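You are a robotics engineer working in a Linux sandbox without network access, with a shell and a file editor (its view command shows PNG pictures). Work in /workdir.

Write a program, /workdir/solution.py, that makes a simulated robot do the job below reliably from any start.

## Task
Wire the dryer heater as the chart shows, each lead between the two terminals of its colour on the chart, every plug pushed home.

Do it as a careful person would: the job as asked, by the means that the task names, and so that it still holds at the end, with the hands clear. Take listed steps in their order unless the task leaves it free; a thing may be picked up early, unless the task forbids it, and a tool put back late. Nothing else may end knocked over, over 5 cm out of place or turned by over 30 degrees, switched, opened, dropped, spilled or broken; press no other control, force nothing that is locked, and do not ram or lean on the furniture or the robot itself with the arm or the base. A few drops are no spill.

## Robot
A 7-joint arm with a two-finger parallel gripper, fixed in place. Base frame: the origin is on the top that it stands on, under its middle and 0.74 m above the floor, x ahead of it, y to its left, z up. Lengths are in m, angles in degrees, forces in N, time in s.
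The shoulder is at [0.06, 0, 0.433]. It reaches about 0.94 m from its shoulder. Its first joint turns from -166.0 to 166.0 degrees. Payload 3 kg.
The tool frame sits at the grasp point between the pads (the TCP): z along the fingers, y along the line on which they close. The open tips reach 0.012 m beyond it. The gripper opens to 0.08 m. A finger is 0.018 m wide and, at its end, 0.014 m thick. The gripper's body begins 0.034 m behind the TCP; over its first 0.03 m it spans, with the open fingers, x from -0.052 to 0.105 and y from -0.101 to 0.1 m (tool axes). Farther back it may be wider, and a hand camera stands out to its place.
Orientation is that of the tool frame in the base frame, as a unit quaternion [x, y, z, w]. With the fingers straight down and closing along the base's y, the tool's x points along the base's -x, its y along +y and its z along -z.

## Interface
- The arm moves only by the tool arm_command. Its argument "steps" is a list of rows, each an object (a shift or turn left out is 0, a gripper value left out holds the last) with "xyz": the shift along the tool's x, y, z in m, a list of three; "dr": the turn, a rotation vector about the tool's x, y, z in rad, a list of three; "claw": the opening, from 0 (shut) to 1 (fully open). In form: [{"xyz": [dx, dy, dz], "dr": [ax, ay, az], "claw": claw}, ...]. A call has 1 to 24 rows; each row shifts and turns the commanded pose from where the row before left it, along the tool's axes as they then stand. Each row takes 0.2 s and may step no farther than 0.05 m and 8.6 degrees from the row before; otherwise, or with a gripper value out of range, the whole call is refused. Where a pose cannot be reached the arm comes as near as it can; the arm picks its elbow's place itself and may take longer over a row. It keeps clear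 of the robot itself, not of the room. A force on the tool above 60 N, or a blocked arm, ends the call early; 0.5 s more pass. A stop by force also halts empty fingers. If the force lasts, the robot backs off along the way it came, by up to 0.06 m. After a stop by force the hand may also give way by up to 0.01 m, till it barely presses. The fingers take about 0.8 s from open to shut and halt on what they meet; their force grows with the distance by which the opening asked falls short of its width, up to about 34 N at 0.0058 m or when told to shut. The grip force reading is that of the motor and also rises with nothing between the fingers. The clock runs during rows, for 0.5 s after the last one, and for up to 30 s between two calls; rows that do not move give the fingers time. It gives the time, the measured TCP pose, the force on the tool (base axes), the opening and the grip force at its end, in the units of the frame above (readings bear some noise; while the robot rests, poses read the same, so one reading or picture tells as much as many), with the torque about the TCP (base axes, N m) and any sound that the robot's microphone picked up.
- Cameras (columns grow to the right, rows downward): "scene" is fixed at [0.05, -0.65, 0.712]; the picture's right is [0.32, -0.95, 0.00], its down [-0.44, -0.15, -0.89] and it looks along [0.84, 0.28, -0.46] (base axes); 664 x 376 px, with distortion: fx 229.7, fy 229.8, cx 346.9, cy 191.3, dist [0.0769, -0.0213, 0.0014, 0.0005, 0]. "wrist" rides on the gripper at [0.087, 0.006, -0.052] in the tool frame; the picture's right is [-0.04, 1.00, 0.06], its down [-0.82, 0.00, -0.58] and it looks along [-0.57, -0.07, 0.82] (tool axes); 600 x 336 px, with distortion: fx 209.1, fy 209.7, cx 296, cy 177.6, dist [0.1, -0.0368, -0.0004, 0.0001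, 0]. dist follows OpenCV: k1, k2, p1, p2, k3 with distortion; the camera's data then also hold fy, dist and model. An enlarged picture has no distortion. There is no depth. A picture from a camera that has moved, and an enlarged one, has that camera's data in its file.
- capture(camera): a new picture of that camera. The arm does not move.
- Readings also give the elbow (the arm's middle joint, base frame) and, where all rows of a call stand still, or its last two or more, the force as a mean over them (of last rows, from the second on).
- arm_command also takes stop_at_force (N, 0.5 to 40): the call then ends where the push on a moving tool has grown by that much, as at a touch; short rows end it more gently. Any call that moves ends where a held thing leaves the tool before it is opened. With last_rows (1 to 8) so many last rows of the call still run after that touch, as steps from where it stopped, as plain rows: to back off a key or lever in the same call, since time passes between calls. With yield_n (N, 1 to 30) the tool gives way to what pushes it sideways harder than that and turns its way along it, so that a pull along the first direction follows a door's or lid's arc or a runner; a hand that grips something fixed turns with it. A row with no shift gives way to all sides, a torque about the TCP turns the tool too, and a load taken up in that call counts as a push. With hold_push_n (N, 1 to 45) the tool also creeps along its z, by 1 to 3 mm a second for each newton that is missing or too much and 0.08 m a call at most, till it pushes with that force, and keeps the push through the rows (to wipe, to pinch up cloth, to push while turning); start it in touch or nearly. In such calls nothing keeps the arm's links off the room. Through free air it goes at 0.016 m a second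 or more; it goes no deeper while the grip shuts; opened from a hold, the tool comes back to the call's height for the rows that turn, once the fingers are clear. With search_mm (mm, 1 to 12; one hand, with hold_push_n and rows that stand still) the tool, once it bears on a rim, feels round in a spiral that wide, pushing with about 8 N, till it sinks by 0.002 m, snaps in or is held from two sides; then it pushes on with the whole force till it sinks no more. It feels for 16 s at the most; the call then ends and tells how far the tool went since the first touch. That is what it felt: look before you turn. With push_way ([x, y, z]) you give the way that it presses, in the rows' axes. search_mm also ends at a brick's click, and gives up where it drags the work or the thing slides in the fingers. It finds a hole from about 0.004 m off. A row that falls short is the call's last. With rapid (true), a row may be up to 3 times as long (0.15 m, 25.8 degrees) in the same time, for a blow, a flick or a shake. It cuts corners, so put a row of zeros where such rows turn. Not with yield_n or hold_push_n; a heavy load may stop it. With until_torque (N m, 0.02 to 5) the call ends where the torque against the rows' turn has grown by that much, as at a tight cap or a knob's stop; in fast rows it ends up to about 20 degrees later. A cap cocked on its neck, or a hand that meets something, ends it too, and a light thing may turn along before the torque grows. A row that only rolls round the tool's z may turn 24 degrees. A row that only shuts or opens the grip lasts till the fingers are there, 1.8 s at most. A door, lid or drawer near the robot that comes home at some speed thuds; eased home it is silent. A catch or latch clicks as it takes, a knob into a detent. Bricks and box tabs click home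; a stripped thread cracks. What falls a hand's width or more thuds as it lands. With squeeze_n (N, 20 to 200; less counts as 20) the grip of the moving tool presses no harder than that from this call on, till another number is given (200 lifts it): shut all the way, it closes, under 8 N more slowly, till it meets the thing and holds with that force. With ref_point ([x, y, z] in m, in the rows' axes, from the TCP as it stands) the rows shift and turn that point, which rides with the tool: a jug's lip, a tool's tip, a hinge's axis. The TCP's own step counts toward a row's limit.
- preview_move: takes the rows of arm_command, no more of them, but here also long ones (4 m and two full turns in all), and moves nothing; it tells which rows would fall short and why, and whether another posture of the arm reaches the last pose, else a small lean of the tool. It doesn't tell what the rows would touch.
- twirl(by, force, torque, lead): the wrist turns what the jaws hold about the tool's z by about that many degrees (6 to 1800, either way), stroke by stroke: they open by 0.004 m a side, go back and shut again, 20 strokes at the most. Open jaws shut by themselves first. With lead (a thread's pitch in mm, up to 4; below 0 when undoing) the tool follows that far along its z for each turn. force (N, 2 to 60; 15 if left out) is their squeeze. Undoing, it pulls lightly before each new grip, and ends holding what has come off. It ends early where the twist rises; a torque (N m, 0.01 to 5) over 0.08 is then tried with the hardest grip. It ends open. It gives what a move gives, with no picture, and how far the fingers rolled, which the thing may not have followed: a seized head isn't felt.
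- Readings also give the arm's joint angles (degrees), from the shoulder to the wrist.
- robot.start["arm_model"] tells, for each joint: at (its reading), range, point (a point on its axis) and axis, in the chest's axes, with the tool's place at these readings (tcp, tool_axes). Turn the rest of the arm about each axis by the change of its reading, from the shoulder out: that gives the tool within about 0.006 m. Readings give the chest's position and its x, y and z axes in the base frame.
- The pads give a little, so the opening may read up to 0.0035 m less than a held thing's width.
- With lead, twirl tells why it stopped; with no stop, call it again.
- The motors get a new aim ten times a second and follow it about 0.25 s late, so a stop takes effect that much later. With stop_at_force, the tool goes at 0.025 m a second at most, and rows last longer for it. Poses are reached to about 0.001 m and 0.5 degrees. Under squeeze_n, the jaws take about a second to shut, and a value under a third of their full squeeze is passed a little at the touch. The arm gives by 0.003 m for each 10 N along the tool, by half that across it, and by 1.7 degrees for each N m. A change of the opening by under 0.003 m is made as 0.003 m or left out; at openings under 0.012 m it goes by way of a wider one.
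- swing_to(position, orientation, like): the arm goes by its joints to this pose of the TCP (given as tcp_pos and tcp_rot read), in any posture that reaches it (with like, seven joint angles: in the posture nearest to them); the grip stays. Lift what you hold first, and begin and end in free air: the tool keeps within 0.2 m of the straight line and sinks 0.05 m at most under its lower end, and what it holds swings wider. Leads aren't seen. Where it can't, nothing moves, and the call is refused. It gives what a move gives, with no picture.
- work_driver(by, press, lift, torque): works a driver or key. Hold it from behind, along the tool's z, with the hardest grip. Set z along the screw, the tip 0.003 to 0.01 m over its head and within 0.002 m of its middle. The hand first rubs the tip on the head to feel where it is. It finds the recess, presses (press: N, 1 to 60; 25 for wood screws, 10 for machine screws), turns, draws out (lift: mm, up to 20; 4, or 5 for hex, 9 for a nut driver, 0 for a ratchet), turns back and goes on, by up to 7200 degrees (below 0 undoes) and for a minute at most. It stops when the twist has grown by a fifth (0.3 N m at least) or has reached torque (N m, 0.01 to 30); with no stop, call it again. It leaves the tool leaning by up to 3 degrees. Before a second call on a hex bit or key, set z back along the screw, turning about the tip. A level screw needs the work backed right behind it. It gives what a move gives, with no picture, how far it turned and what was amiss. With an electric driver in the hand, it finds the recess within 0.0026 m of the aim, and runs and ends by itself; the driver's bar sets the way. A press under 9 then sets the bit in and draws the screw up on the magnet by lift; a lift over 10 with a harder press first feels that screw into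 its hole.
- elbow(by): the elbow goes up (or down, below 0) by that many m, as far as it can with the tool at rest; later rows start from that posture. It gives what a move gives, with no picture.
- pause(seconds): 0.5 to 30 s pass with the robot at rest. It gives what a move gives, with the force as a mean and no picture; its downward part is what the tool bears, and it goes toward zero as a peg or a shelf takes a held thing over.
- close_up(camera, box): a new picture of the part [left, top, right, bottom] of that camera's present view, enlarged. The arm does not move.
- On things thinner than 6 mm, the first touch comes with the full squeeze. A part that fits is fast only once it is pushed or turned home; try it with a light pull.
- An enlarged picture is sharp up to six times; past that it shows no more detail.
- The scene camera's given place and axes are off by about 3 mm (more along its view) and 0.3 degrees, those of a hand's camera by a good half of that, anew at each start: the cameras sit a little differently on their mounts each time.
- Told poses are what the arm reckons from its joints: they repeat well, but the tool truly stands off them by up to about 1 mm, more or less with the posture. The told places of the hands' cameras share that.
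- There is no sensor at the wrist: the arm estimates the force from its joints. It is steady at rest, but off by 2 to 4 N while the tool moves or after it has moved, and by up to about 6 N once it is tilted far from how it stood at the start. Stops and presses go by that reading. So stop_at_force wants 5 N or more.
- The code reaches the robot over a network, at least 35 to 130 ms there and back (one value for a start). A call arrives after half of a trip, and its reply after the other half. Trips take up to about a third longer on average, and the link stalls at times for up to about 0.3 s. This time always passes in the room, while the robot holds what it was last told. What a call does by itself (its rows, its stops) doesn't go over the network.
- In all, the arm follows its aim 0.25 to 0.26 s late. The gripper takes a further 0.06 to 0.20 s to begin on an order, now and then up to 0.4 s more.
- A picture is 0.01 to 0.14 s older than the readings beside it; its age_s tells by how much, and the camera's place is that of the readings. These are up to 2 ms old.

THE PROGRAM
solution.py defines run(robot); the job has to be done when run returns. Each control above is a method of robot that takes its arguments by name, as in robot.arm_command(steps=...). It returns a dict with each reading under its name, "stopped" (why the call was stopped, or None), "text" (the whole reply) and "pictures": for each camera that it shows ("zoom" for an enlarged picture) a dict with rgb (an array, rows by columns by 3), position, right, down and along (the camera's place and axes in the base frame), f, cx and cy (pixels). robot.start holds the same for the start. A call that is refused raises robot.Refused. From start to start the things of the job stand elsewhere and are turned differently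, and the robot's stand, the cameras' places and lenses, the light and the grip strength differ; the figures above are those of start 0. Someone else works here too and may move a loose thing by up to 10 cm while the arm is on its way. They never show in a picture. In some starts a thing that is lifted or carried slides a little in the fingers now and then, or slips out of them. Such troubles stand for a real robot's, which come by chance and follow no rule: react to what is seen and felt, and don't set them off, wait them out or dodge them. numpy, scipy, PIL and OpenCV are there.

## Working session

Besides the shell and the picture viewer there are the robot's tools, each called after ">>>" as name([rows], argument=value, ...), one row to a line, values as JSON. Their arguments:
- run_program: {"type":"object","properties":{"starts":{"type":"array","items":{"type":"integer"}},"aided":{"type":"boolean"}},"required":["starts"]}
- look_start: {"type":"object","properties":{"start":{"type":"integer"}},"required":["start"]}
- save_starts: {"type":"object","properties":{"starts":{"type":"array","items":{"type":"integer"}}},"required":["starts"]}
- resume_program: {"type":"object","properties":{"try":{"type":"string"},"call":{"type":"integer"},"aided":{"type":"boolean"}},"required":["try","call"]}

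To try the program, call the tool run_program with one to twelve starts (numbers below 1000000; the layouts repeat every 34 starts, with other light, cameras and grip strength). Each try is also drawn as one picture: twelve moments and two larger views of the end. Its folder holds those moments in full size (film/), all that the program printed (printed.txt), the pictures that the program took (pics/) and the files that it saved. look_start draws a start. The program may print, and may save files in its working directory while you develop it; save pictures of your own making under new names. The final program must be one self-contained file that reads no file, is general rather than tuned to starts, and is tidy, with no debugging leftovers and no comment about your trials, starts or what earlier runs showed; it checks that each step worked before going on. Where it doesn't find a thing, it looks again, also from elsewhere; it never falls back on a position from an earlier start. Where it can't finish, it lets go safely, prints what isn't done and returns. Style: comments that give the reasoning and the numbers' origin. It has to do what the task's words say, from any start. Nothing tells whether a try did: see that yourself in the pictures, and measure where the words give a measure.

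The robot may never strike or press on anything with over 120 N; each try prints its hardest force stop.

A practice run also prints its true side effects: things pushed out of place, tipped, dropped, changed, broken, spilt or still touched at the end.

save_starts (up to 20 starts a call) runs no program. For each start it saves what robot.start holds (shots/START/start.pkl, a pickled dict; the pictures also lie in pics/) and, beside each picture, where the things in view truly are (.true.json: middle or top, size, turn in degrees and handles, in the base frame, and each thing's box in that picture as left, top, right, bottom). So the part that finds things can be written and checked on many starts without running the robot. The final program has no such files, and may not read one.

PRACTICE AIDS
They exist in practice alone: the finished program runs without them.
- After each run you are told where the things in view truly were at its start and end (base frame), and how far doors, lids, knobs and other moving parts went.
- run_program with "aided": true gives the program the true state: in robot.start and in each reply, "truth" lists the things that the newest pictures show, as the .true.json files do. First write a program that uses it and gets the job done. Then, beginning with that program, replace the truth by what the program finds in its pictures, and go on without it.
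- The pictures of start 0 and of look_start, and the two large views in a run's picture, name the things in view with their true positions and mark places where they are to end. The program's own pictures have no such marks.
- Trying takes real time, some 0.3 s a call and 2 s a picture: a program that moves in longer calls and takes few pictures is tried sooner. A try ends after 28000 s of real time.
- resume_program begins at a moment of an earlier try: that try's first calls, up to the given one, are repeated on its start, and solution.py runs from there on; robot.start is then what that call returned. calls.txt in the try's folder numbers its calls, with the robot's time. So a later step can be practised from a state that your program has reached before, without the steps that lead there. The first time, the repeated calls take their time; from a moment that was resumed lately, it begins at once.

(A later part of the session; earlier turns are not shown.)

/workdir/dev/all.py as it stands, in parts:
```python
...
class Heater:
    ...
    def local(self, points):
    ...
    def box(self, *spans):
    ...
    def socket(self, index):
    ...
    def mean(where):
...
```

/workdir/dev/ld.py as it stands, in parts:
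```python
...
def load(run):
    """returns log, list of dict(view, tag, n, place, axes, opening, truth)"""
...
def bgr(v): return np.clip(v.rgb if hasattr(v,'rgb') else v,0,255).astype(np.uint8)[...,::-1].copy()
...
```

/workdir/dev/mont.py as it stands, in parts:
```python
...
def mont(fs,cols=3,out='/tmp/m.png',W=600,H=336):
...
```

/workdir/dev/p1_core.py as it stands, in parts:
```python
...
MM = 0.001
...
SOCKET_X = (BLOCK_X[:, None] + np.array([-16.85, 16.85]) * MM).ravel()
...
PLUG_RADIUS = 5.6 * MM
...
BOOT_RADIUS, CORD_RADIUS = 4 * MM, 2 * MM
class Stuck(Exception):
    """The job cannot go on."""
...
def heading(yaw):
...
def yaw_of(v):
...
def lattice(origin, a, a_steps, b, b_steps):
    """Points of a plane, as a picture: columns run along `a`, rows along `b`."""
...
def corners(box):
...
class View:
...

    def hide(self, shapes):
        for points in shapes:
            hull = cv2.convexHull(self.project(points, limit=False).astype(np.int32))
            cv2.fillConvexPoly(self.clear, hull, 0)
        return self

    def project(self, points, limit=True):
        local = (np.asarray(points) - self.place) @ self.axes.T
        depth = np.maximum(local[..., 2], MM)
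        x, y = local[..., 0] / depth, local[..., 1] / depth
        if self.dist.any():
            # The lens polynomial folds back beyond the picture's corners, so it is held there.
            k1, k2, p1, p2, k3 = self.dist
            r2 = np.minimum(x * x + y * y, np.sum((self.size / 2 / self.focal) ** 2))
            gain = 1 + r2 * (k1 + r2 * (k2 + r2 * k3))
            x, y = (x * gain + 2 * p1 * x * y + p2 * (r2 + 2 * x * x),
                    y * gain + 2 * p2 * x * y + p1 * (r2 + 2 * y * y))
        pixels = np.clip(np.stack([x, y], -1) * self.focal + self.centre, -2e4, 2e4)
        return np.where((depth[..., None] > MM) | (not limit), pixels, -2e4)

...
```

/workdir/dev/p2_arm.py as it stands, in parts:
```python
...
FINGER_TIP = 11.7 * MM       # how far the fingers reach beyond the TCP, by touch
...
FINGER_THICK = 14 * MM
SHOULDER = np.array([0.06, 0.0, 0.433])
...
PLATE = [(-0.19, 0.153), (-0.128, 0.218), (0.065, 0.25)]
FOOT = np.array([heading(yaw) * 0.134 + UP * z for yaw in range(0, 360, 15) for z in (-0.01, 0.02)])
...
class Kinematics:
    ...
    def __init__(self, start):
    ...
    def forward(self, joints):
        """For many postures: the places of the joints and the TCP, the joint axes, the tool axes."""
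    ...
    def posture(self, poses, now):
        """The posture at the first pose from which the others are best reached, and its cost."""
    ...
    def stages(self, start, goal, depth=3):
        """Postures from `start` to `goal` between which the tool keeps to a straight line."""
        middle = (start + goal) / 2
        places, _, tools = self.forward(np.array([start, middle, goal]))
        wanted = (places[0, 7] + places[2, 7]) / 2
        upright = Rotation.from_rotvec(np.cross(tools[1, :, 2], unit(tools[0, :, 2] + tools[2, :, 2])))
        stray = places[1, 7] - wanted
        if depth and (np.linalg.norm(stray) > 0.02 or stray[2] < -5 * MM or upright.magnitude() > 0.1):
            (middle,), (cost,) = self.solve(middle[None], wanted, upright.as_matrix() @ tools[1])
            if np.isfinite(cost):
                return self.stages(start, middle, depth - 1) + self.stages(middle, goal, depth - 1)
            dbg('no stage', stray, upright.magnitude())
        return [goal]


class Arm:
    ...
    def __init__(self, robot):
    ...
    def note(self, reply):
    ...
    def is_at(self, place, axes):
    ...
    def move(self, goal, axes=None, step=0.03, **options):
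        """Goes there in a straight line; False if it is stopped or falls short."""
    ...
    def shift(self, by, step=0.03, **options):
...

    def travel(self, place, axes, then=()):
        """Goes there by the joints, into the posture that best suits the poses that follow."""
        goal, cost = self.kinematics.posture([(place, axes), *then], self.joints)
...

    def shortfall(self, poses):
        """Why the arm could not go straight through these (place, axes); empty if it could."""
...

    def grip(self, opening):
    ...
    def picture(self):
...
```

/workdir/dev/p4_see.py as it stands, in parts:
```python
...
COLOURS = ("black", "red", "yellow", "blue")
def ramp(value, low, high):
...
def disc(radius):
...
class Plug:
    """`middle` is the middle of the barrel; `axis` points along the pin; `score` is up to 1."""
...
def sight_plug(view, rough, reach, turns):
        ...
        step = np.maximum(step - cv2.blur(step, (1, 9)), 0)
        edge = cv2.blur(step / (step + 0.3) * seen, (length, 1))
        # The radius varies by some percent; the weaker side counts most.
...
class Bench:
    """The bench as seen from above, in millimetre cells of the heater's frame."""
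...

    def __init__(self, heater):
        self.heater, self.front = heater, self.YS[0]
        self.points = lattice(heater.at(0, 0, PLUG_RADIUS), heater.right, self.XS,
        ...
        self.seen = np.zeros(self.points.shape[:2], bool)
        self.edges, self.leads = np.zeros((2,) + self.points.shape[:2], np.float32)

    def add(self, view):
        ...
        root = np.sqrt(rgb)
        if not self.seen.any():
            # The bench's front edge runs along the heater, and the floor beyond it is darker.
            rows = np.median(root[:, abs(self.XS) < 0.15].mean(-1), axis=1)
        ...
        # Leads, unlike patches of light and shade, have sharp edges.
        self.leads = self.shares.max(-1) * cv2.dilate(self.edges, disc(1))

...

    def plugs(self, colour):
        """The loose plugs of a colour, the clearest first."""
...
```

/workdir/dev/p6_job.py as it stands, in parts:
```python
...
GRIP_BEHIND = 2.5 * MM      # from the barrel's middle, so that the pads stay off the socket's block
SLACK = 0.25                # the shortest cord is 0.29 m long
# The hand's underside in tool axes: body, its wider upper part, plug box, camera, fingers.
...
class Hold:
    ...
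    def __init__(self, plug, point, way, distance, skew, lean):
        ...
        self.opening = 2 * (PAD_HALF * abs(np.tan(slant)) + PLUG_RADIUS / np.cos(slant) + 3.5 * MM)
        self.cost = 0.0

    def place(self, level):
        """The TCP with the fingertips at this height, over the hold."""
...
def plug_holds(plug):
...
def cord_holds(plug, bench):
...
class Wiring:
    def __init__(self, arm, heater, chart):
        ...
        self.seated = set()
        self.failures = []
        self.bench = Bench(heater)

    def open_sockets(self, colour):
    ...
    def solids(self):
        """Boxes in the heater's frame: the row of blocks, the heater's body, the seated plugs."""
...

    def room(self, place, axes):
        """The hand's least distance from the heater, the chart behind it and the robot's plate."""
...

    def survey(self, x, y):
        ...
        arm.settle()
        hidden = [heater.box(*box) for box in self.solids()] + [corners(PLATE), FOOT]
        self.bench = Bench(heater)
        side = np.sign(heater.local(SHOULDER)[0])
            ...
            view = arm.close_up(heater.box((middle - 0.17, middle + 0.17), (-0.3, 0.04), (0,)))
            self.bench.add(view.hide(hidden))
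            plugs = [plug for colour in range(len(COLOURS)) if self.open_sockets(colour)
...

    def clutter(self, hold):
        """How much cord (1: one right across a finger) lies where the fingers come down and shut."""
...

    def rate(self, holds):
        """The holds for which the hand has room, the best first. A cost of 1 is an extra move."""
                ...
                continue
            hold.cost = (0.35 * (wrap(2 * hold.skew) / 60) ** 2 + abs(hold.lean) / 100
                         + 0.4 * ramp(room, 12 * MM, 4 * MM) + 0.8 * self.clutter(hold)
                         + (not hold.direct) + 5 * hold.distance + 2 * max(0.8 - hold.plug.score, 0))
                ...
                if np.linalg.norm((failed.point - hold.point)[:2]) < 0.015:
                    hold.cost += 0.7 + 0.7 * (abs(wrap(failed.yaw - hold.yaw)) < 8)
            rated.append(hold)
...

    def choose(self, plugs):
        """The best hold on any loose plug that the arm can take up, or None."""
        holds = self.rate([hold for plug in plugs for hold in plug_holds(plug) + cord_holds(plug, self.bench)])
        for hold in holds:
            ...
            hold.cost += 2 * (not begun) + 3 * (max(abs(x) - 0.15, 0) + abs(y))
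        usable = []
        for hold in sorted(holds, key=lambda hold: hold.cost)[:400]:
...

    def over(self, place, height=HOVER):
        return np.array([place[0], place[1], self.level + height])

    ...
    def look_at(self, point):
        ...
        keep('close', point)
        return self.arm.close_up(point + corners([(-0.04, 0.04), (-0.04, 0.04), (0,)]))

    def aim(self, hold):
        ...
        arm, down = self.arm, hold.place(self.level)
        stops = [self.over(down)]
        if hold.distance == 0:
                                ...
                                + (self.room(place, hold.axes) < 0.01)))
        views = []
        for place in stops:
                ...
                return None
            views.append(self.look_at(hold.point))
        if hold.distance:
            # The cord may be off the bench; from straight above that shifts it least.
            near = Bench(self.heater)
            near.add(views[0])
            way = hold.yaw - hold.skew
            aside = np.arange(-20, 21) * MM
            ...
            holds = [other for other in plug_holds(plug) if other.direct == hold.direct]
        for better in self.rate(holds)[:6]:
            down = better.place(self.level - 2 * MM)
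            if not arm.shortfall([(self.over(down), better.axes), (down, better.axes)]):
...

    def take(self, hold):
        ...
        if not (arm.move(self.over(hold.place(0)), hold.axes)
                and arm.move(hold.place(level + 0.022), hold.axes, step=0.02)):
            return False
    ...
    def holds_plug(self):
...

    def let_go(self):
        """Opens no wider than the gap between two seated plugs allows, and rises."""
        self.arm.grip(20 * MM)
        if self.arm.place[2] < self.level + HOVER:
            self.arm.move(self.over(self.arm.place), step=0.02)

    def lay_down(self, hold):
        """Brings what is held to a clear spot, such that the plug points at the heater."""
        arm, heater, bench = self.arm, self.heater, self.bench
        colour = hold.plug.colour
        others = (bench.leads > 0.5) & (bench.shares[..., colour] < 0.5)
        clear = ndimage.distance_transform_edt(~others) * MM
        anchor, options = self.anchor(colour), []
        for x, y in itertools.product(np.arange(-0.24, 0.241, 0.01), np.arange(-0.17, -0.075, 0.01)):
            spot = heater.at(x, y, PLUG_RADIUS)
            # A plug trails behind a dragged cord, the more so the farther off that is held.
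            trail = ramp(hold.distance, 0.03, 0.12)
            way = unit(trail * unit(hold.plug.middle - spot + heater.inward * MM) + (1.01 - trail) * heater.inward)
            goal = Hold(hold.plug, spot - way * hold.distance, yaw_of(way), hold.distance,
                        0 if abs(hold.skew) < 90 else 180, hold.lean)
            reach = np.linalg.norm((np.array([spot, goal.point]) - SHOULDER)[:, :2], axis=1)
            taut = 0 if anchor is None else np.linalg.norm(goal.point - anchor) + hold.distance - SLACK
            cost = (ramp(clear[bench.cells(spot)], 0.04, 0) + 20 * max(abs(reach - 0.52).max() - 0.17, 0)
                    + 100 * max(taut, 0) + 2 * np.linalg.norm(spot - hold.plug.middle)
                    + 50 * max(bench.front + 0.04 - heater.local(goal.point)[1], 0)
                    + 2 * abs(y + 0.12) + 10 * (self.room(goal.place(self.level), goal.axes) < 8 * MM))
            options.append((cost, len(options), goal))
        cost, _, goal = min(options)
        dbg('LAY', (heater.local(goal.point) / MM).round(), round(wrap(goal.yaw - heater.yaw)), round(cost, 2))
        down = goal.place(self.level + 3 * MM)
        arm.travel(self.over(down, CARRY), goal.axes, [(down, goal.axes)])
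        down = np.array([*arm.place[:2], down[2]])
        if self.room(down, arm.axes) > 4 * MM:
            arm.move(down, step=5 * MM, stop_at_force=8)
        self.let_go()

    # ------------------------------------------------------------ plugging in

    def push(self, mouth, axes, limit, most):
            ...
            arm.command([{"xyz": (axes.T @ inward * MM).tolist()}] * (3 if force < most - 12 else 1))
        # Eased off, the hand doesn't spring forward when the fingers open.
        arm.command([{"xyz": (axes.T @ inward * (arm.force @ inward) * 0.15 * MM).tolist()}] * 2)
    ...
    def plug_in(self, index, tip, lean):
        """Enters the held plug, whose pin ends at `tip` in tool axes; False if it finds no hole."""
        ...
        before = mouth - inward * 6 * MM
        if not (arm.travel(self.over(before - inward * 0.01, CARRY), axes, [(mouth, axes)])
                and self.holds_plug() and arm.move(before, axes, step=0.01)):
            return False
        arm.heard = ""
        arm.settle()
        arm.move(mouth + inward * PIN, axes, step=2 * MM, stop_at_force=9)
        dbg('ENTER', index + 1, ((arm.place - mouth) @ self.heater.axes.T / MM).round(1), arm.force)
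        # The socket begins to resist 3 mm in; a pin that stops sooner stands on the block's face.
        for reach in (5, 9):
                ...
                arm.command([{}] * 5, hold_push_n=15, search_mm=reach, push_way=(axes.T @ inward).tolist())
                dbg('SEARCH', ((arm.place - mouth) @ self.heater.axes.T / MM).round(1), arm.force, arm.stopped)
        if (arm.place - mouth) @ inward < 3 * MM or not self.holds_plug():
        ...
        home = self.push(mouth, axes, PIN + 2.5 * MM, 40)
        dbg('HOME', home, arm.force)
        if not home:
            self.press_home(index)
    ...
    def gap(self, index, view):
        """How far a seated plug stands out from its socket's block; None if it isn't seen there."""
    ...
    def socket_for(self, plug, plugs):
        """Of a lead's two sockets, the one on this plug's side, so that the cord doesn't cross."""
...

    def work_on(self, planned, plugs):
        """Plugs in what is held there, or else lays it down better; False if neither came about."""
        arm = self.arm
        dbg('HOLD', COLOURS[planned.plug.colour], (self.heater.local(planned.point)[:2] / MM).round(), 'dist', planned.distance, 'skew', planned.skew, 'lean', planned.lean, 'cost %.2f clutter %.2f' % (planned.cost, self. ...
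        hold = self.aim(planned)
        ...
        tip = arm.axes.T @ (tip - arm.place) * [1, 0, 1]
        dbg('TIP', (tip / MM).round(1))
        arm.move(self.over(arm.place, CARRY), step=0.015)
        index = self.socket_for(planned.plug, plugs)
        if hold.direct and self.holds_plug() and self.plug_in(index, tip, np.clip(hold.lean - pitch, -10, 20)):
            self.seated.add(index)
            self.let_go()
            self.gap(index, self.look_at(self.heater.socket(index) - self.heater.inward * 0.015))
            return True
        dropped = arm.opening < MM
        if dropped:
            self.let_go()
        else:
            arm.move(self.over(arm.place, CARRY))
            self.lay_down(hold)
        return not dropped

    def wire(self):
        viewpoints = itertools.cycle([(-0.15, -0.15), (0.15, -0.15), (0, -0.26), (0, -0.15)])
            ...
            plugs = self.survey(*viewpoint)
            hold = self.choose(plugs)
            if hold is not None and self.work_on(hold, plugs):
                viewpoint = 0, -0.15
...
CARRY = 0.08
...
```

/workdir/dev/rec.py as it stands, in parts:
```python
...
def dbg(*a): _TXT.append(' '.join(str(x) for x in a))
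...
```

View /tmp/m.png

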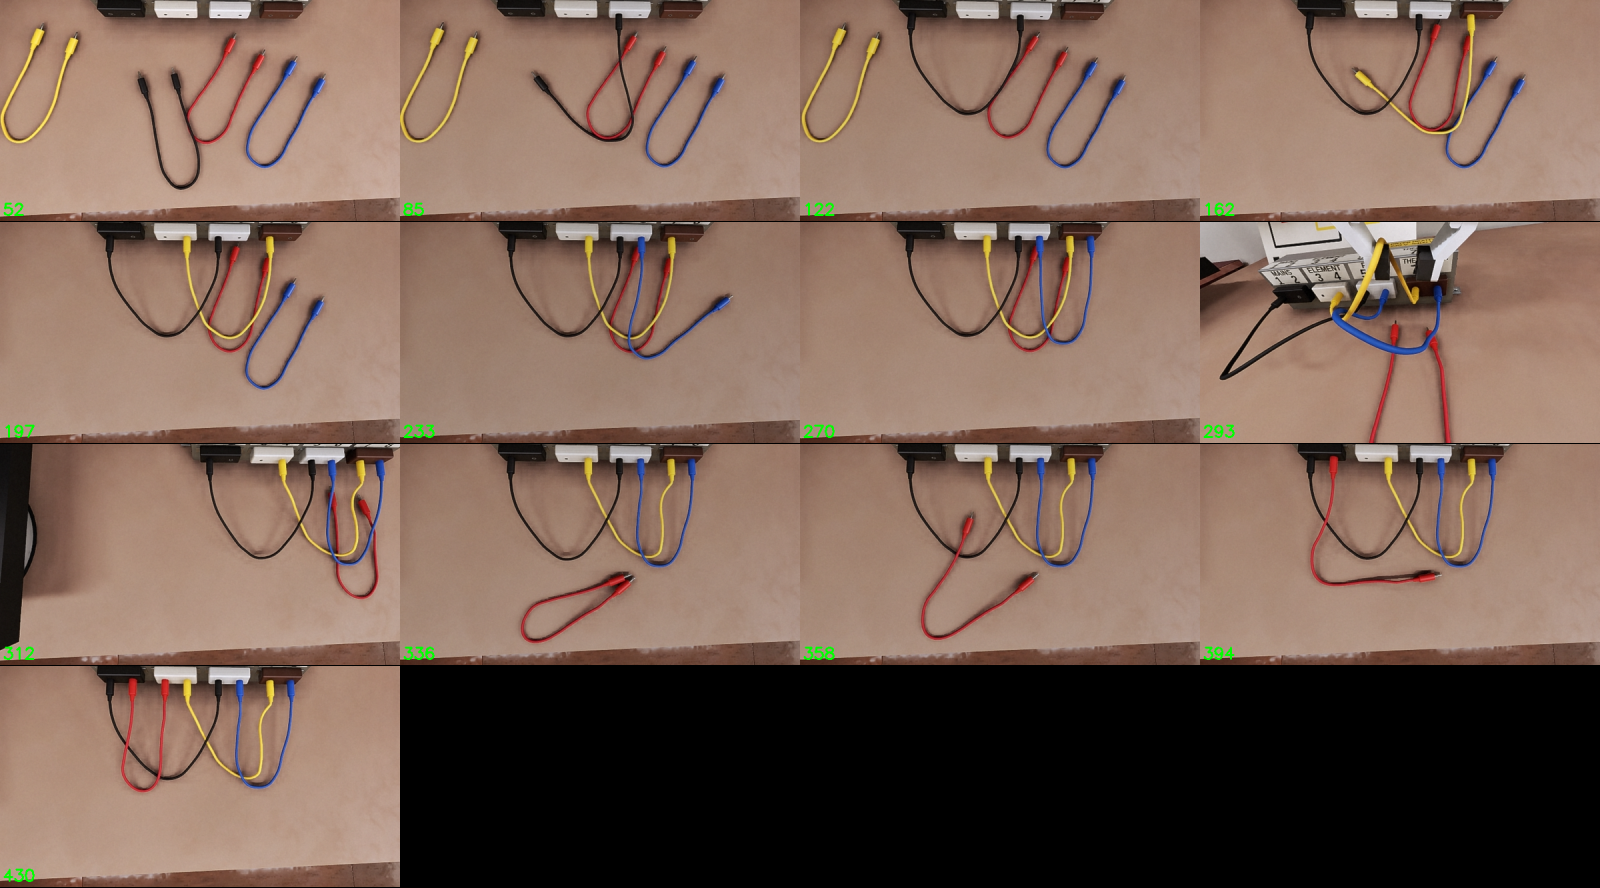

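```bash
cd /workdir; awk '/#278 /,/#308 /' runs/016_start0/dbg.txt | cut -c1-185 | grep -v preview; grep -A12 "ENTER 5" runs/016_start0/dbg.txt | grep push; cat > /tmp/c.py <<'E'
exec(open('/workdir/dev/ld.py').read())
L,V=load('016_start0')
mont([bgr(v['view'])[::-1,::-1] for v in V if 272<v['n']<303],3,W=533,H=295);print([v['n'] for v in V if 272<v['n']<303])
T={};t=0
for e in L:
    if 'reply' in e and 'time' in e['reply']:
        k=e['call']+('F' if 'stop_at_force' in e.get('args',{}) else '');T.setdefault(k,[]).append(e['reply']['time']-t);t=e['reply']['time']
print({k:(len(v),round(sum(v))) for k,v in T.items()})
E
python3 /tmp/c.py
```

```text
   #279 arm_c 2 300.3 [0.6156, 0.0009, 0.1244] [0.1, -0.1, 1.0] 0.0198 [-14, 33, 13, 125, 13, 18, -88]  
   #280 arm_c 1 301.1 [0.6166, 0.0014, 0.1241] [-0.2, -0.5, 0.8] 0.0198 [-14, 33, 13, 125, 13, 18, -88]  
   #281 arm_c 5 302.7 [0.6163, 0.0004, 0.0307] [-0.1, 0.3, 0.6] 0.0198 [-13, 48, 12, 118, 11, 11, -89]  
   #282 arm_c 8 305.1 [0.6177, 0.0007, 0.012] [0.6, -0.5, 1.9] 0.0198 [-14, 51, 13, 116, 11, 10, -90]  stopped in row 8: the force on the tool changed by as much as was asked; the comma
TOUCH [ 0.9 -0.1 -0.8] -6.4
   #283 arm_c 1 305.8 [0.6174, 0.0013, 0.0128] [0.7, -0.1, 1.2] 0.0198 [-14, 51, 13, 117, 11, 10, -90]  
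   #284 arm_c 2 307.0 [0.6172, 0.001, 0.0124] [1.0, 0.0, 1.3] 0.003 [-14, 51, 13, 117, 11, 10, -90]  
GRIP 0.003
TIP [-26.5   0.   13.3]
   #285 arm_c 5 308.5 [0.617, 0.0015, 0.0793] [0.7, 0.8, -1.6] 0.0026 [-15, 40, 14, 122, 11, 15, -88]  
   #286 arm_c 1 309.2 [0.6173, 0.0014, 0.0795] [0.5, 1.0, -1.3] 0.0026 [-15, 40, 14, 122, 11, 14, -88]  
LAY [ 187. -169.    6.] 9 0.22
travel [ 0.706  -0.0879  0.0795] 95 [ -16.   51.    7.   96.   10.   37. -115.] 0.2
   #287 swing 0 311.1 [0.6632, -0.0398, 0.0537] [-5.5, 13.4, -4.6] 0.0026 [-14, 51, 8, 99, 9, 41, -112]  the force on the tool passed its limit at 62 N (the readings are from after the 
   #288 arm_c 8 313.7 [0.6639, -0.0404, 0.0196] [-2.0, 3.6, 1.9] 0.0026 [-14, 56, 8, 95, 9, 39, -112]  stopped in row 8: the force on the tool changed by as much as was asked; the comma
   #289 arm_c 2 315.7 [0.6641, -0.0391, 0.0195] [0.5, -0.2, 1.9] 0.0198 [-14, 56, 8, 96, 9, 39, -112]  
   #290 arm_c 6 317.4 [0.6563, -0.0257, 0.107] [-3.8, 31.3, -30.9] 0.0191 [-14, 43, 10, 104, 9, 44, -110]  
travel [0.5291 0.0009 0.3056] 87 [ -0.   1.   7. 138. -33.  51. -57.] 0.1
   #291 swing 0 318.6 [0.6325, -0.0024, 0.1217] [-1.1, 8.8, -17.7] 0.0191 [-10, 38, 9, 111, 2, 42, -99]  the force on the tool passed its limit at 90 N (the readings are from after the 
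   #293 close_up 
   #294 close_up 
   #295 close_up 
SURVEY red[ 76. -54.]3/0.89 front -0.4
HOLD red [ 76. -56.] dist 0 skew 0 lean 10 cost 2.62 clutter 0.04
travel [0.5214 0.0317 0.1245] 90 [ -15.   26.   17.  142.   12.   13. -102.] 0.1
   #297 swing 0 323.0 [0.5218, 0.0315, 0.1242] [2.1, -0.2, 0.3] 0.0175 [-15, 25, 16, 142, 11, 13, -101]  
   #299 close_up 
travel [0.6014 0.0317 0.1245] 90 [  -8.   32.   10.  126.   13.   22. -101.] 0.0
   #300 swing 0 325.3 [0.6012, 0.0316, 0.1245] [0.2, -0.5, 1.4] 0.0172 [-8, 32, 10, 126, 13, 22, -101]  
   #302 close_up 
FIT [ 74.5 -54.8   5.6] yaw 5 pitch -0.4 score 0.85
   #304 arm_c 2 328.0 [0.6012, 0.0314, 0.1244] [0.1, -0.5, 1.4] 0.0172 [-8, 32, 10, 126, 13, 22, -101]  
   #305 arm_c 1 328.7 [0.5999, 0.0315, 0.1241] [0.7, -0.1, 1.4] 0.0172 [-8, 32, 10, 126, 12, 22, -102]  
   #306 arm_c 5 330.3 [0.6015, 0.0321, 0.0345] [0.5, 2.0, 7.9] 0.0172 [-8, 46, 10, 120, 11, 14, -103]  
   #307 arm_c 2 332.2 [0.601, 0.0306, 0.0355] [-1.1, -1.4, 1.8] 0.0201 [-8, 46, 10, 120, 10, 14, -103]  
   #308 arm_c 5 333.7 [0.6001, 0.0309, 0.1199] [0.9, -0.7, -0.1] 0.0201 [-9, 33, 11, 126, 10, 21, -101]  
  push 5.3 -1.6 [ 0.4 -0.2] 
  push 5.3 4.7 [ 0.4 -0.2] 
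  push 6.6 8.4 [0.3 0.1] 
  push 7.6 12.5 [0.5 0.2] 
  push 8.1 16.9 [0.4 0.2] 
  push 9.7 20.6 [0.2 0.1] 
[277, 293, 294, 295, 299, 302]
{'start': (1, 0), 'arm_command': (174, 217), 'pause': (64, 67), 'swing_to': (83, 135), 'arm_commandF': (22, 53)}
```

View /tmp/m.png

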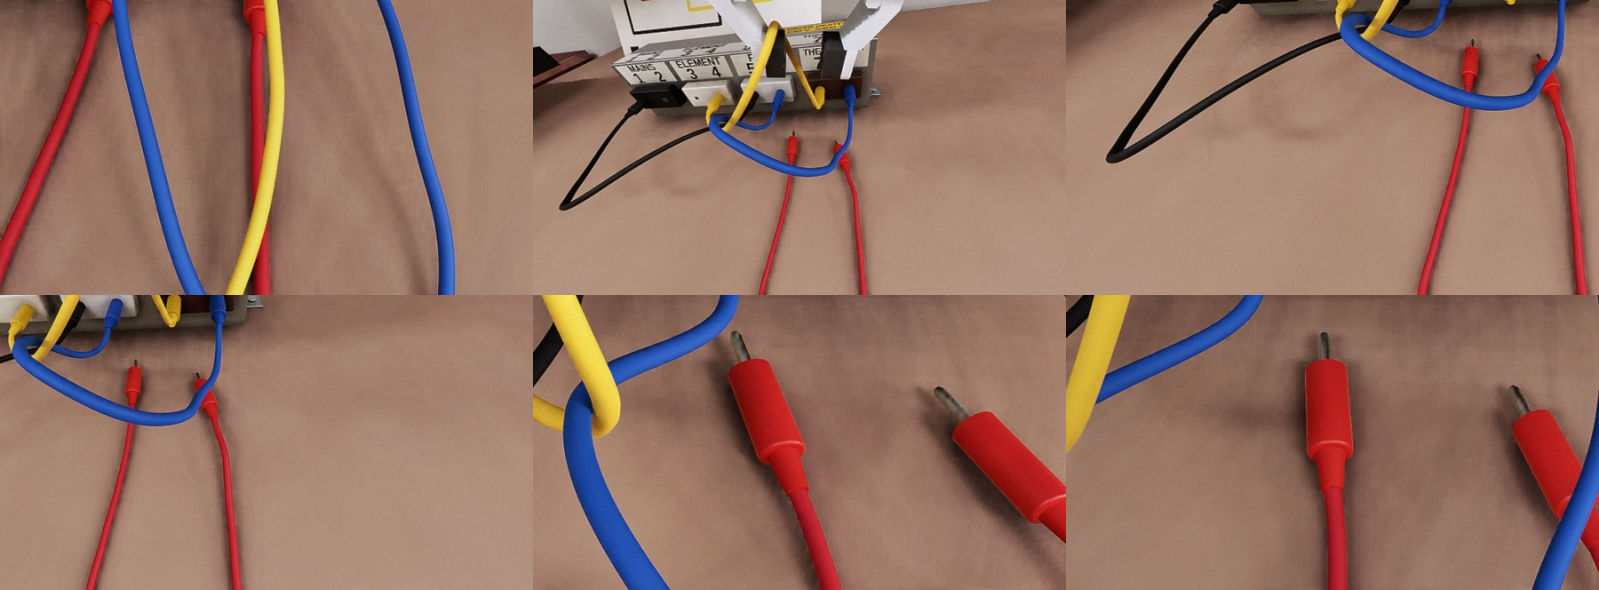

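```bash
cd /workdir && python3 - <<'E'
def sub(s,a,b,new):
    i=s.index(a);j=s.index(b,i);return s[:i]+new+s[j:]
p='dev/p4_see.py';s=open(p).read()
s=s.replace('''    def __init__(self, heater):
        self.heater, self.front = heater, self.YS[0]''','''    def __init__(self, heater, front=None):
        self.heater, self.front, self.camera = heater, front, None''').replace("        if not self.seen.any():\n","        self.camera = view.place\n        if self.front is None:\n")
s=s.replace('''        self.edges, self.leads = np.zeros((2,) + self.points.shape[:2], np.float32)
''','''        self.edges = np.zeros(self.points.shape[:2], np.float32)
        self.leads = self.shares > 0
''').replace("self.leads = self.shares.max(-1) * cv2.dilate(self.edges, disc(1))","""self.leads = self.shares * cv2.dilate(self.edges, disc(2))[..., None] > 0.5
        # The dark seam along a coloured lead is no black one.
        self.leads[..., 0] &= cv2.dilate(self.leads[..., 1:].any(-1).astype(np.uint8), disc(3)) == 0""")
s=s.replace('''    def plugs(self, colour):''','''    def may_hold(self, points):
        """For points over the bench and each colour: whether this view allows such a lead there."""
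        rays = points - self.camera
        cells = self.cells(self.camera + rays * (self.points[0, 0, 2] - self.camera[2]) / rays[..., 2:])
        return self.leads[cells], self.seen[cells][..., None]

    def plugs(self, colour):''')
s=s.replace("edge = cv2.blur(step / (step + 0.3) * seen, (length, 1))","edge = cv2.blur(cv2.blur(step / (step + 0.3) * seen, (length, 1)), (25, 1))")
open(p,'w').write(s)

p='dev/p2_arm.py';s=open(p).read()
s=s.replace("if depth and (np.linalg.norm(stray) > 0.02 or stray[2] < -5 * MM or upright.magnitude() > 0.1):","if depth and (np.linalg.norm(stray) > 0.02 or stray[2] < -5 * MM or upright.magnitude() > 0.1\n                      or abs(goal - start).max() > 100):")
s=sub(s,'    def travel','    def shortfall','''    def swing(self, joints):
        places, _, tools = self.kinematics.forward(joints[None])
        try:
            self.note(self.robot.swing_to(position=places[0, 7].tolist(), like=joints.tolist(),
                                          orientation=Rotation.from_matrix(tools[0]).as_quat().tolist()))
        except self.robot.Refused as e:
            dbg('refused', e)
            return False
        return True

    def travel(self, place, axes, then=(), **guard):
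        """Goes there into the posture that best suits the poses that follow; False if it can't.

        With a guard (stop_at_force) it goes by rows, except where the wrist has to roll over.
        """
        goal, cost = self.kinematics.posture([(place, axes), *then], self.joints)
        dbg('travel', place, round(yaw_of(-axes[:, 0])), goal.round(), round(cost, 1))
        stages = self.kinematics.stages(self.joints, goal) if np.isfinite(cost) else []
        for joints in stages:
            places, _, tools = self.kinematics.forward(joints[None])
            pose = places[0, 7], tools[0]
            straight = guard and abs(joints[4] - self.joints[4]) < 45 and not self.shortfall([pose])
            if straight or not self.swing(joints):
                if not straight and self.shortfall([pose]):
                    break
                self.move(*pose, **guard)
            if self.stopped:
                return False
        return self.is_at(place, axes) or (not self.shortfall([(place, axes)])
                                           and self.move(place, axes, **guard))

''')
open(p,'w').write(s)

p='dev/p6_job.py';s=open(p).read()
s=s.replace("        self.bench = Bench(heater)\n        side","        self.bench = Bench(heater, self.bench.front)\n        side")
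s=s.replace("        self.failures = []\n","        self.failures, self.cleared = [], 0\n")
s=s.replace("SLACK = 0.25 ","TUG = 12                    # a pull that no loose lead gives, and twice the force reading's drift\nSLACK = 0.25 ")
s=sub(s,'    def clutter','    def rate','''    def clutter(self, hold, maps):
        """How much cord (1: one right across a finger) is where the fingers come down and shut."""
        own = PLUG_RADIUS if hold.distance == 0 else CORD_RADIUS
        reach = hold.opening / 2 + FINGER_THICK
        across = np.arange(-reach, reach, 2 * MM)
        offsets = lattice(0, heading(hold.yaw), np.arange(-10, 11, 2) * MM, hold.axes[:, 1], across)
        points = np.array([self.over(hold.point, z) + offsets for z in np.arange(3, 44, 5) * MM])
        # A cord can only be where each view that sees the place shows its colour.
        shown, seen = map(np.array, zip(*(bench.may_hold(points) for bench in maps)))
        cords = shown.any(0) & (shown | ~seen).all(0)
        beside = abs(offsets @ heading(hold.yaw - hold.skew + 90)) > own + 2.5 * MM
        between = (abs(across) < hold.opening / 2 + 3 * MM)[:, None]
        lying = cords[0].any(-1) * beside * np.where(between, 2, 0.5)
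        # A wired lead's cord hangs in the air; between the fingers it would catch above the pads.
        wired = sorted({self.chart[index] for index in self.seated} - {hold.plug.colour})
        hanging = cords[1:][..., wired].any((0, -1)) * np.where(between, 1.5, 0.2)
        return (lying + hanging).sum() / 15

''')
s=s.replace('def rate(self, holds):','def rate(self, holds, maps):').replace("0.8 * self.clutter(hold)","0.8 * hold.clutter").replace("            hold.cost = (0.35","            hold.clutter = self.clutter(hold, maps)\n            hold.cost = (0.35").replace("        self.cost = 0.0","        self.cost = self.clutter = self.tries = 0")
s=s.replace("hold.cost += 0.7 + 0.7","hold.tries += 1\n                    hold.cost += 0.7 + 0.7")
s=sub(s,'        holds = self.rate([hold for plug','        usable = []','''        holds = self.rate([hold for plug in plugs for hold in plug_holds(plug) + cord_holds(plug, self.bench)],
                          [self.bench])
        for hold in holds:
            # The plug that is nearer to the lead's sockets goes first, and draws the other after it.
            sockets = [self.heater.socket(index) for index in self.open_sockets(hold.plug.colour)]
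            hold.cost += 3 * abs((hold.plug.middle - np.mean(sockets, axis=0)) @ self.heater.right)
''')
s=s.replace('''    def over(self, place''','''    def buries(self, colour, plug):
        """Whether this lead, once wired, would keep the hand from a plug of another lead."""
        x, y, _ = self.heater.local(plug.middle)
        ends = SOCKET_X[np.equal(self.chart, colour)] * self.heater.scale
        # Its cord hangs in a loop up to 0.19 m long; the fingers need 0.03 m beside that, and the
        # hand's body, 0.1 m to each side, must stay behind its plugs.
        loop = np.ptp(ends) / 2 * np.sqrt(ramp(y, -0.2, -0.05)) + 0.03
        return plug.colour != colour and (y > -0.22 and abs(x - ends.mean()) < loop
                                          or y > -0.052 and abs(x - ends).min() < 0.11)

    def plan(self, plugs):
        """The next hold, and whether it is only to clear the way; (None, False) if there is none."""
        options = []
        begun = {self.chart[k] for k in self.seated} & {plug.colour for plug in plugs}
        for colour in begun or {plug.colour for plug in plugs}:
            hold = self.choose([plug for plug in plugs if plug.colour == colour])
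            buried = [plug for plug in plugs if self.buries(colour, plug)]
            if hold is not None:
                options.append((hold.cost + 2 * len(buried), colour, hold, buried))
        if not options:
            return None, False
        _, self.next_colour, hold, buried = min(options)
        if buried and not begun and self.cleared < 4:
            clearing = self.choose(buried)
            if clearing is not None and clearing.cost < 3:
                self.cleared += 1
                return clearing, True
        return hold, False

    def over(self, place''')
s=sub(s,'        stops = [self.over(down)]','        views = []','''        # A second view, from the side on which the arm is more at ease, gives heights.
        stops = [min((self.over(down) + side * hold.axes[:, 1] for side in (-0.08, 0.08)),
                     key=lambda place: abs(np.linalg.norm((place - SHOULDER)[:2]) - 0.5)
                     + (self.room(place, hold.axes) < 0.01)), self.over(down)]
        maps = [self.bench]
''')
s=s.replace('''            views.append(self.look_at(hold.point))
''','''            views.append(self.look_at(hold.point))
            maps.append(Bench(self.heater, self.bench.front))
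            maps[-1].add(views[-1].hide(self.fixtures()))
''').replace('''            near = Bench(self.heater)
            near.add(views[0])
            way =''','''            near, way = maps[-1],''').replace("corners([(-0.04, 0.04), (-0.04, 0.04), (0,)])","corners([(-0.045, 0.045), (-0.045, 0.045), (0,)])")
s=s.replace("        hidden = [heater.box(*box) for box in self.solids()] + [corners(PLATE), FOOT]\n","").replace("view.hide(hidden)","view.hide(self.fixtures())")
s=s.replace("    def room(self",'''    def fixtures(self):
        """What must not be taken for a loose lead in a picture."""
        return [self.heater.box(*box) for box in self.solids()] + [corners(PLATE), FOOT]

    def room(self''')
s=s.replace('''self.rate(holds)[:6]:
''','''self.rate(holds, maps)[:6]:
            dbg('BETTER', better.skew, better.lean, round(better.clutter, 2))
            if better.clutter > hold.clutter + 1 + hold.tries:
                break
''')
s=s.replace("hold.place(level + 0.022)","hold.place(level + 0.032)")
s=sub(s,'    def let_go','    def lay_down','''    def let_go(self):
        """Sets down what is held, opens and rises, feeling for a wired cord caught on a finger."""
        arm = self.arm
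        down = self.over(arm.place, FINGER_TIP + 5 * MM)
        if MM < arm.opening < 0.018 and self.room(down, arm.axes) > 4 * MM:
            arm.move(down, step=5 * MM, stop_at_force=8)
        arm.grip(0.04)
        start = self.over(arm.place, CARRY)
        if not self.seated:
            arm.move(self.over(start))
            return
        # A caught cord is taut before the hand is 0.23 m up. It slips off sideways, to one side.
        for aside in (0, 0.1, -0.1, 0.18, -0.18):
            if aside:
                arm.move(start, stop_at_force=TUG)
                if self.room(start + aside * arm.axes[:, 1], arm.axes) > 4 * MM:
                    arm.shift(aside * arm.axes[:, 1], stop_at_force=TUG)
            arm.move(self.over(arm.place, 0.23), stop_at_force=TUG)
            if not arm.stopped:
                return
            dbg('SNAG', aside)
        raise Stuck("a cord is caught on a finger")

    def carry(self, place, axes, then):
        """Carries what is held to over `place`. If the lead is held back, it returns: False."""
        arm = self.arm
        start = self.over(arm.place, min(arm.place[2] - self.level, CARRY)), arm.axes
        if (arm.move(self.over(arm.place, CARRY), stop_at_force=TUG)
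                and arm.travel(self.over(place, CARRY), axes, [(then, axes)], stop_at_force=TUG)):
            return True
        dbg('HELD BACK', arm.stopped)
        if arm.stopped:
            arm.travel(self.over(start[0], arm.place[2] - self.level), start[1], stop_at_force=TUG)
        return False

''')
s=s.replace("others = (bench.leads > 0.5) & (bench.shares[..., colour] < 0.5)","others = np.delete(bench.leads, colour, axis=-1).any(-1)")
s=s.replace("                    + 2 * abs(y + 0.12)","""                    + sum(self.buries(other, Plug(colour, spot, way)) * (3 if other == self.next_colour else 0.2)
                          for other in range(len(COLOURS)))
                    + 2 * abs(y + 0.12)""")
s=sub(s,"        arm.travel(self.over(down, CARRY), goal.axes","    # ------------------------------------------------------------ plugging in",'''        done = self.carry(down, goal.axes, down) and arm.opening > MM
        self.let_go()
        return done

''')
s=sub(s,"        if not (arm.travel(self.over(before","        arm.heard = \"\"\n        arm.settle",'''        if not (self.carry(before - inward * 0.01, axes, mouth) and self.holds_plug()
                and arm.move(before, axes, step=0.01)):
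            return False
''')
s=s.replace("def work_on(self, planned, plugs):","def work_on(self, planned, plugs, clearing):").replace("self.clutter(planned)))","planned.clutter), 'CLEARING' * clearing)")
s=sub(s,"        arm.move(self.over(arm.place, CARRY), step=0.015)\n        index","    def wire",'''        index = self.socket_for(planned.plug, plugs)
        if (hold.direct and not clearing and self.holds_plug()
                and self.plug_in(index, tip, np.clip(hold.lean - pitch, -10, 20))):
            self.seated.add(index)
            # The fingers open no wider than the gap between two seated plugs allows.
            arm.grip(20 * MM)
            arm.move(self.over(arm.place), step=0.02)
            self.gap(index, self.look_at(self.heater.socket(index) - self.heater.inward * 0.015))
            return True
        if arm.opening > MM:
            return self.lay_down(hold)
        self.let_go()
        return False

''')
s=s.replace("hold = self.choose(plugs)\n            if hold is not None and self.work_on(hold, plugs):","hold, clearing = self.plan(plugs)\n            if hold is not None and self.work_on(hold, plugs, clearing):")
s=s.replace("dbg('SEARCH', ((arm.place - mouth) @ self.heater.axes.T / MM).round(1), arm.force, arm.stopped)","dbg('SEARCH', ((arm.place - mouth) @ self.heater.axes.T / MM).round(1), str(arm.stopped)[17:45])").replace(".round(1), arm.force)\n        # The socket",".round(1))\n        # The socket").replace("dbg('HOME', home, arm.force)\n        ","")
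s=s.replace("        # Eased off,","        dbg('PUSH %.1f %.0fN' % (depth / MM, force), arm.heard)\n        # Eased off,")
open(p,'w').write(s)

p='dev/p1_core.py';s=open(p).read()
s=sub(s,'    def hide','    def project','''    def hide(self, shapes):
        for points in shapes:
            # Only the part of a shape that is before the camera can be projected.
            depth = (points - self.place) @ self.axes[2] - 0.01
            cuts = [points[a] + (points[b] - points[a]) * depth[a] / (depth[a] - depth[b])
                    for a in np.flatnonzero(depth > 0) for b in np.flatnonzero(depth <= 0)]
            if (depth > 0).any():
                hull = cv2.convexHull(self.project([*points[depth > 0], *cuts]).astype(np.int32))
                cv2.fillConvexPoly(self.clear, hull, 0)
        return self

''')
s=s.replace("def project(self, points, limit=True):","def project(self, points):").replace("(depth[..., None] > MM) | (not limit), pixels, -2e4","depth[..., None] > MM, pixels, -2e5").replace("-2e4, 2e4","-2e5, 2e5")
open(p,'w').write(s)
E
cat > dev/tx <<'E'
#!/usr/bin/env python3
import sys,re
for r in sys.argv[1:]:
    out='== '+r
    for l in open(f'/workdir/runs/{r.split("/")[-1]}/dbg.txt'):
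        if not re.match('[A-Z]|refused|no stage',l) or l.startswith(('TIP','SURVEY')): continue
        l=re.sub(r'\.(?=[ \]])','',re.sub(' +',' ',l.strip())).replace('[ ','[').replace(' ]',']')
        l=l.replace('dist 0 ','').replace('skew 0 ','').replace('lean 0 ','').replace('clutter 0.00','').replace('BETTER 0 0 0.0','').replace('score ','').replace('pitch ','p').replace('yaw ','y')
        l=re.sub(r'TOUCH \[\S+ \S+ (\S+)\]',r'T\1',l);l=re.sub(r'FIT \[\S+ \S+ (\S+)\]',r'z\1',l);l=re.sub(r'GAP \d \[\S+ (\S+) \S+\]',r'gap\1',l)
        l=re.sub(r'GRIP (\S+)',lambda m:'G%.1f'%(1000*float(m[1])),l)
        out+=('\n'+l[5:] if l.startswith('HOLD') else ' '+l[:110])
    print(re.sub(' +',' ',out))
E
dev/mk
```

```text
(no output)
```

>>> run_program(starts=[1,6,17,43])

```text
start 1: the program ran to its end; ended at 958 s after 674 calls; force stops 0; side effects: none; picture: runs/017_start1/film.png
truly, at the start (base frame, m): yellow lead middle [0.336, -0.263, 0.0]; yellow plug middle [0.339, -0.161, 0.004], turned -17.0 degrees; yellow plug middle [0.392, -0.177, 0.004], turned -17.0 degrees; black lead middle [0.38, -0.134, 0.006]; black plug middle [0.385, -0.033, 0.004], turned -18.0 degrees; black plug middle [0.438, -0.051, 0.004], turned -18.0 degrees; red lead middle [0.46, -0.165, 0.001]; red plug middle [0.492, -0.068, 0.004], turned -34.0 degrees; red plug middle [0.538, -0.099, 0.004], turned -34.0 degrees; blue lead middle [0.776, -0.103, 0.001]; blue plug middle [0.731, -0.011, 0.004], turned 10.0 degrees; blue plug middle [0.786, 0.0, 0.004], turned 10.0 degrees; wiring chart middle [0.596, 0.222, 0.142], turned -20.0 degrees
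truly, at the end (base frame, m): yellow lead middle [0.511, -0.11, 0.03]; yellow plug middle [0.456, -0.023, 0.042], turned 172.0 degrees; yellow plug middle [0.59, -0.043, 0.042], turned 171.0 degrees; black lead middle [0.418, -0.085, 0.027]; black plug middle [0.337, -0.005, 0.042], turned 172.0 degrees; black plug middle [0.505, -0.031, 0.042], turned 171.0 degrees; red lead middle [0.377, -0.107, 0.027]; red plug middle [0.421, -0.018, 0.042], turned 171.0 degrees; red plug middle [0.371, -0.01, 0.042], turned 171.0 degrees; blue lead middle [0.565, -0.134, 0.049]; blue plug middle [0.54, -0.035, 0.042], turned -8.0 degrees; blue plug middle [0.625, -0.048, 0.042], turned -7.0 degrees; wiring chart middle [0.596, 0.222, 0.142], turned -20.0 degrees
seated 8 rounds 20
real 997 cpu 51

start 6: the program ran to its end; ended at 662 s after 504 calls; force stops 0; side effects: dh blue lead a on the floor; dh blue lead b on the floor; picture: runs/017_start6/film.png
truly, at the start (base frame, m): yellow lead middle [0.222, -0.1, -0.002]; yellow plug middle [0.217, 0.002, 0.001], turned -13.0 degrees; yellow plug middle [0.271, -0.011, 0.001], turned -13.0 degrees; black lead middle [0.422, -0.011, -0.002]; black plug middle [0.339, 0.048, 0.001], turned 39.0 degrees; black plug middle [0.383, 0.083, 0.001], turned 38.0 degrees; red lead middle [0.484, -0.059, -0.001]; red plug middle [0.475, 0.042, 0.001], turned -8.0 degrees; red plug middle [0.53, 0.032, 0.001], turned -13.0 degrees; blue lead middle [0.666, -0.015, -0.002]; blue plug middle [0.648, 0.085, 0.001], turned -6.0 degrees; blue plug middle [0.704, 0.08, 0.001], turned -6.0 degrees
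truly, at the end (base frame, m): yellow lead middle [0.521, 0.053, 0.018]; yellow plug middle [0.434, 0.127, 0.039], turned 13.0 degrees; yellow plug middle [0.566, 0.155, 0.038], turned 12.0 degrees; black lead middle [0.419, 0.033, 0.018]; black plug middle [0.317, 0.1, 0.039], turned 13.0 degrees; black plug middle [0.483, 0.137, 0.038], turned 12.0 degrees; red lead middle [0.392, 0.025, 0.022]; red plug middle [0.399, 0.119, 0.038], turned 12.0 degrees; red plug middle [0.351, 0.108, 0.039], turned 13.0 degrees; blue lead middle [0.527, -0.253, -0.739]; blue plug middle [0.581, -0.18, -0.738], turned -36.0 degrees; wiring chart middle [0.329, 0.354, 0.131], turned 12.0 degrees
seated 7 rounds 13
real 656 cpu 34

start 17: the program ran to its end; ended at 717 s after 540 calls; force stops 0; side effects: none; picture: runs/017_start17/film.png
truly, at the start (base frame, m): yellow lead middle [0.201, 0.18, 0.0]; yellow plug middle [0.117, 0.238, 0.003], turned 40.0 degrees; yellow plug middle [0.159, 0.274, 0.003], turned 40.0 degrees; black lead middle [0.409, 0.244, 0.0]; black plug middle [0.312, 0.279, 0.003], turned 54.0 degrees; black plug middle [0.345, 0.324, 0.003], turned 54.0 degrees; red lead middle [0.494, 0.36, 0.0]; red plug middle [0.393, 0.381, 0.003], turned 62.0 degrees; red plug middle [0.419, 0.43, 0.003], turned 62.0 degrees; blue lead middle [0.519, 0.591, 0.0]; blue plug middle [0.427, 0.635, 0.003], turned 49.0 degrees; blue plug middle [0.464, 0.677, 0.003], turned 49.0 degrees; wiring chart middle [0.146, 0.659, 0.127], turned 45.0 degrees
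truly, at the end (base frame, m): yellow lead middle [0.39, 0.407, 0.025]; yellow plug middle [0.274, 0.413, 0.04], turned 50.0 degrees; yellow plug middle [0.362, 0.518, 0.041], turned 50.0 degrees; black lead middle [0.319, 0.33, 0.02]; black plug middle [0.197, 0.321, 0.041], turned 50.0 degrees; black plug middle [0.307, 0.452, 0.041], turned 49.0 degrees; red lead middle [0.317, 0.336, 0.029]; red plug middle [0.219, 0.348, 0.041], turned 50.0 degrees; red plug middle [0.252, 0.387, 0.041], turned 50.0 degrees; blue lead middle [0.429, 0.45, 0.021]; blue plug middle [0.329, 0.479, 0.041], turned 50.0 degrees; blue plug middle [0.384, 0.544, 0.041], turned 50.0 degrees; wiring chart middle [0.146, 0.659, 0.127], turned 45.0 degrees
seated 8 rounds 14
real 761 cpu 32

start 43: the program ran to its end; ended at 615 s after 454 calls; force stops 0; side effects: none; picture: runs/017_start43/film.png
truly, at the start (base frame, m): yellow lead middle [0.206, -0.025, -0.002]; yellow plug middle [0.167, 0.067, 0.0], turned 7.0 degrees; yellow plug middle [0.215, 0.076, 0.001], turned 9.0 degrees; black lead middle [0.234, -0.014, -0.002]; black plug middle [0.277, 0.085, 0.0], turned -36.0 degrees; black plug middle [0.319, 0.037, 0.0], turned -40.0 degrees; red lead middle [0.54, -0.037, -0.001]; red plug middle [0.495, 0.054, 0.0], turned 6.0 degrees; red plug middle [0.55, 0.06, 0.0], turned 6.0 degrees; blue lead middle [0.537, -0.114, -0.003]; blue plug middle [0.508, -0.016, 0.0], turned 1.0 degrees; blue plug middle [0.564, -0.015, 0.0], turned 1.0 degrees
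truly, at the end (base frame, m): yellow lead middle [0.485, 0.042, 0.031]; yellow plug middle [0.55, 0.127, 0.038], turned 1.0 degrees; yellow plug middle [0.413, 0.126, 0.038], turned -178.0 degrees; black lead middle [0.377, 0.037, 0.017]; black plug middle [0.293, 0.123, 0.038], turned 1.0 degrees; black plug middle [0.464, 0.126, 0.038], turned 0.0 degrees; red lead middle [0.351, 0.032, 0.026]; red plug middle [0.327, 0.124, 0.038], turned 1.0 degrees; red plug middle [0.378, 0.125, 0.038], turned 1.0 degrees; blue lead middle [0.544, 0.032, 0.018]; blue plug middle [0.499, 0.127, 0.038], turned 1.0 degrees; blue plug middle [0.585, 0.128, 0.038], turned 1.0 degrees; wiring chart middle [0.359, 0.399, 0.125], turned 18.0 degrees
seated 8 rounds 13
real 705 cpu 33
```

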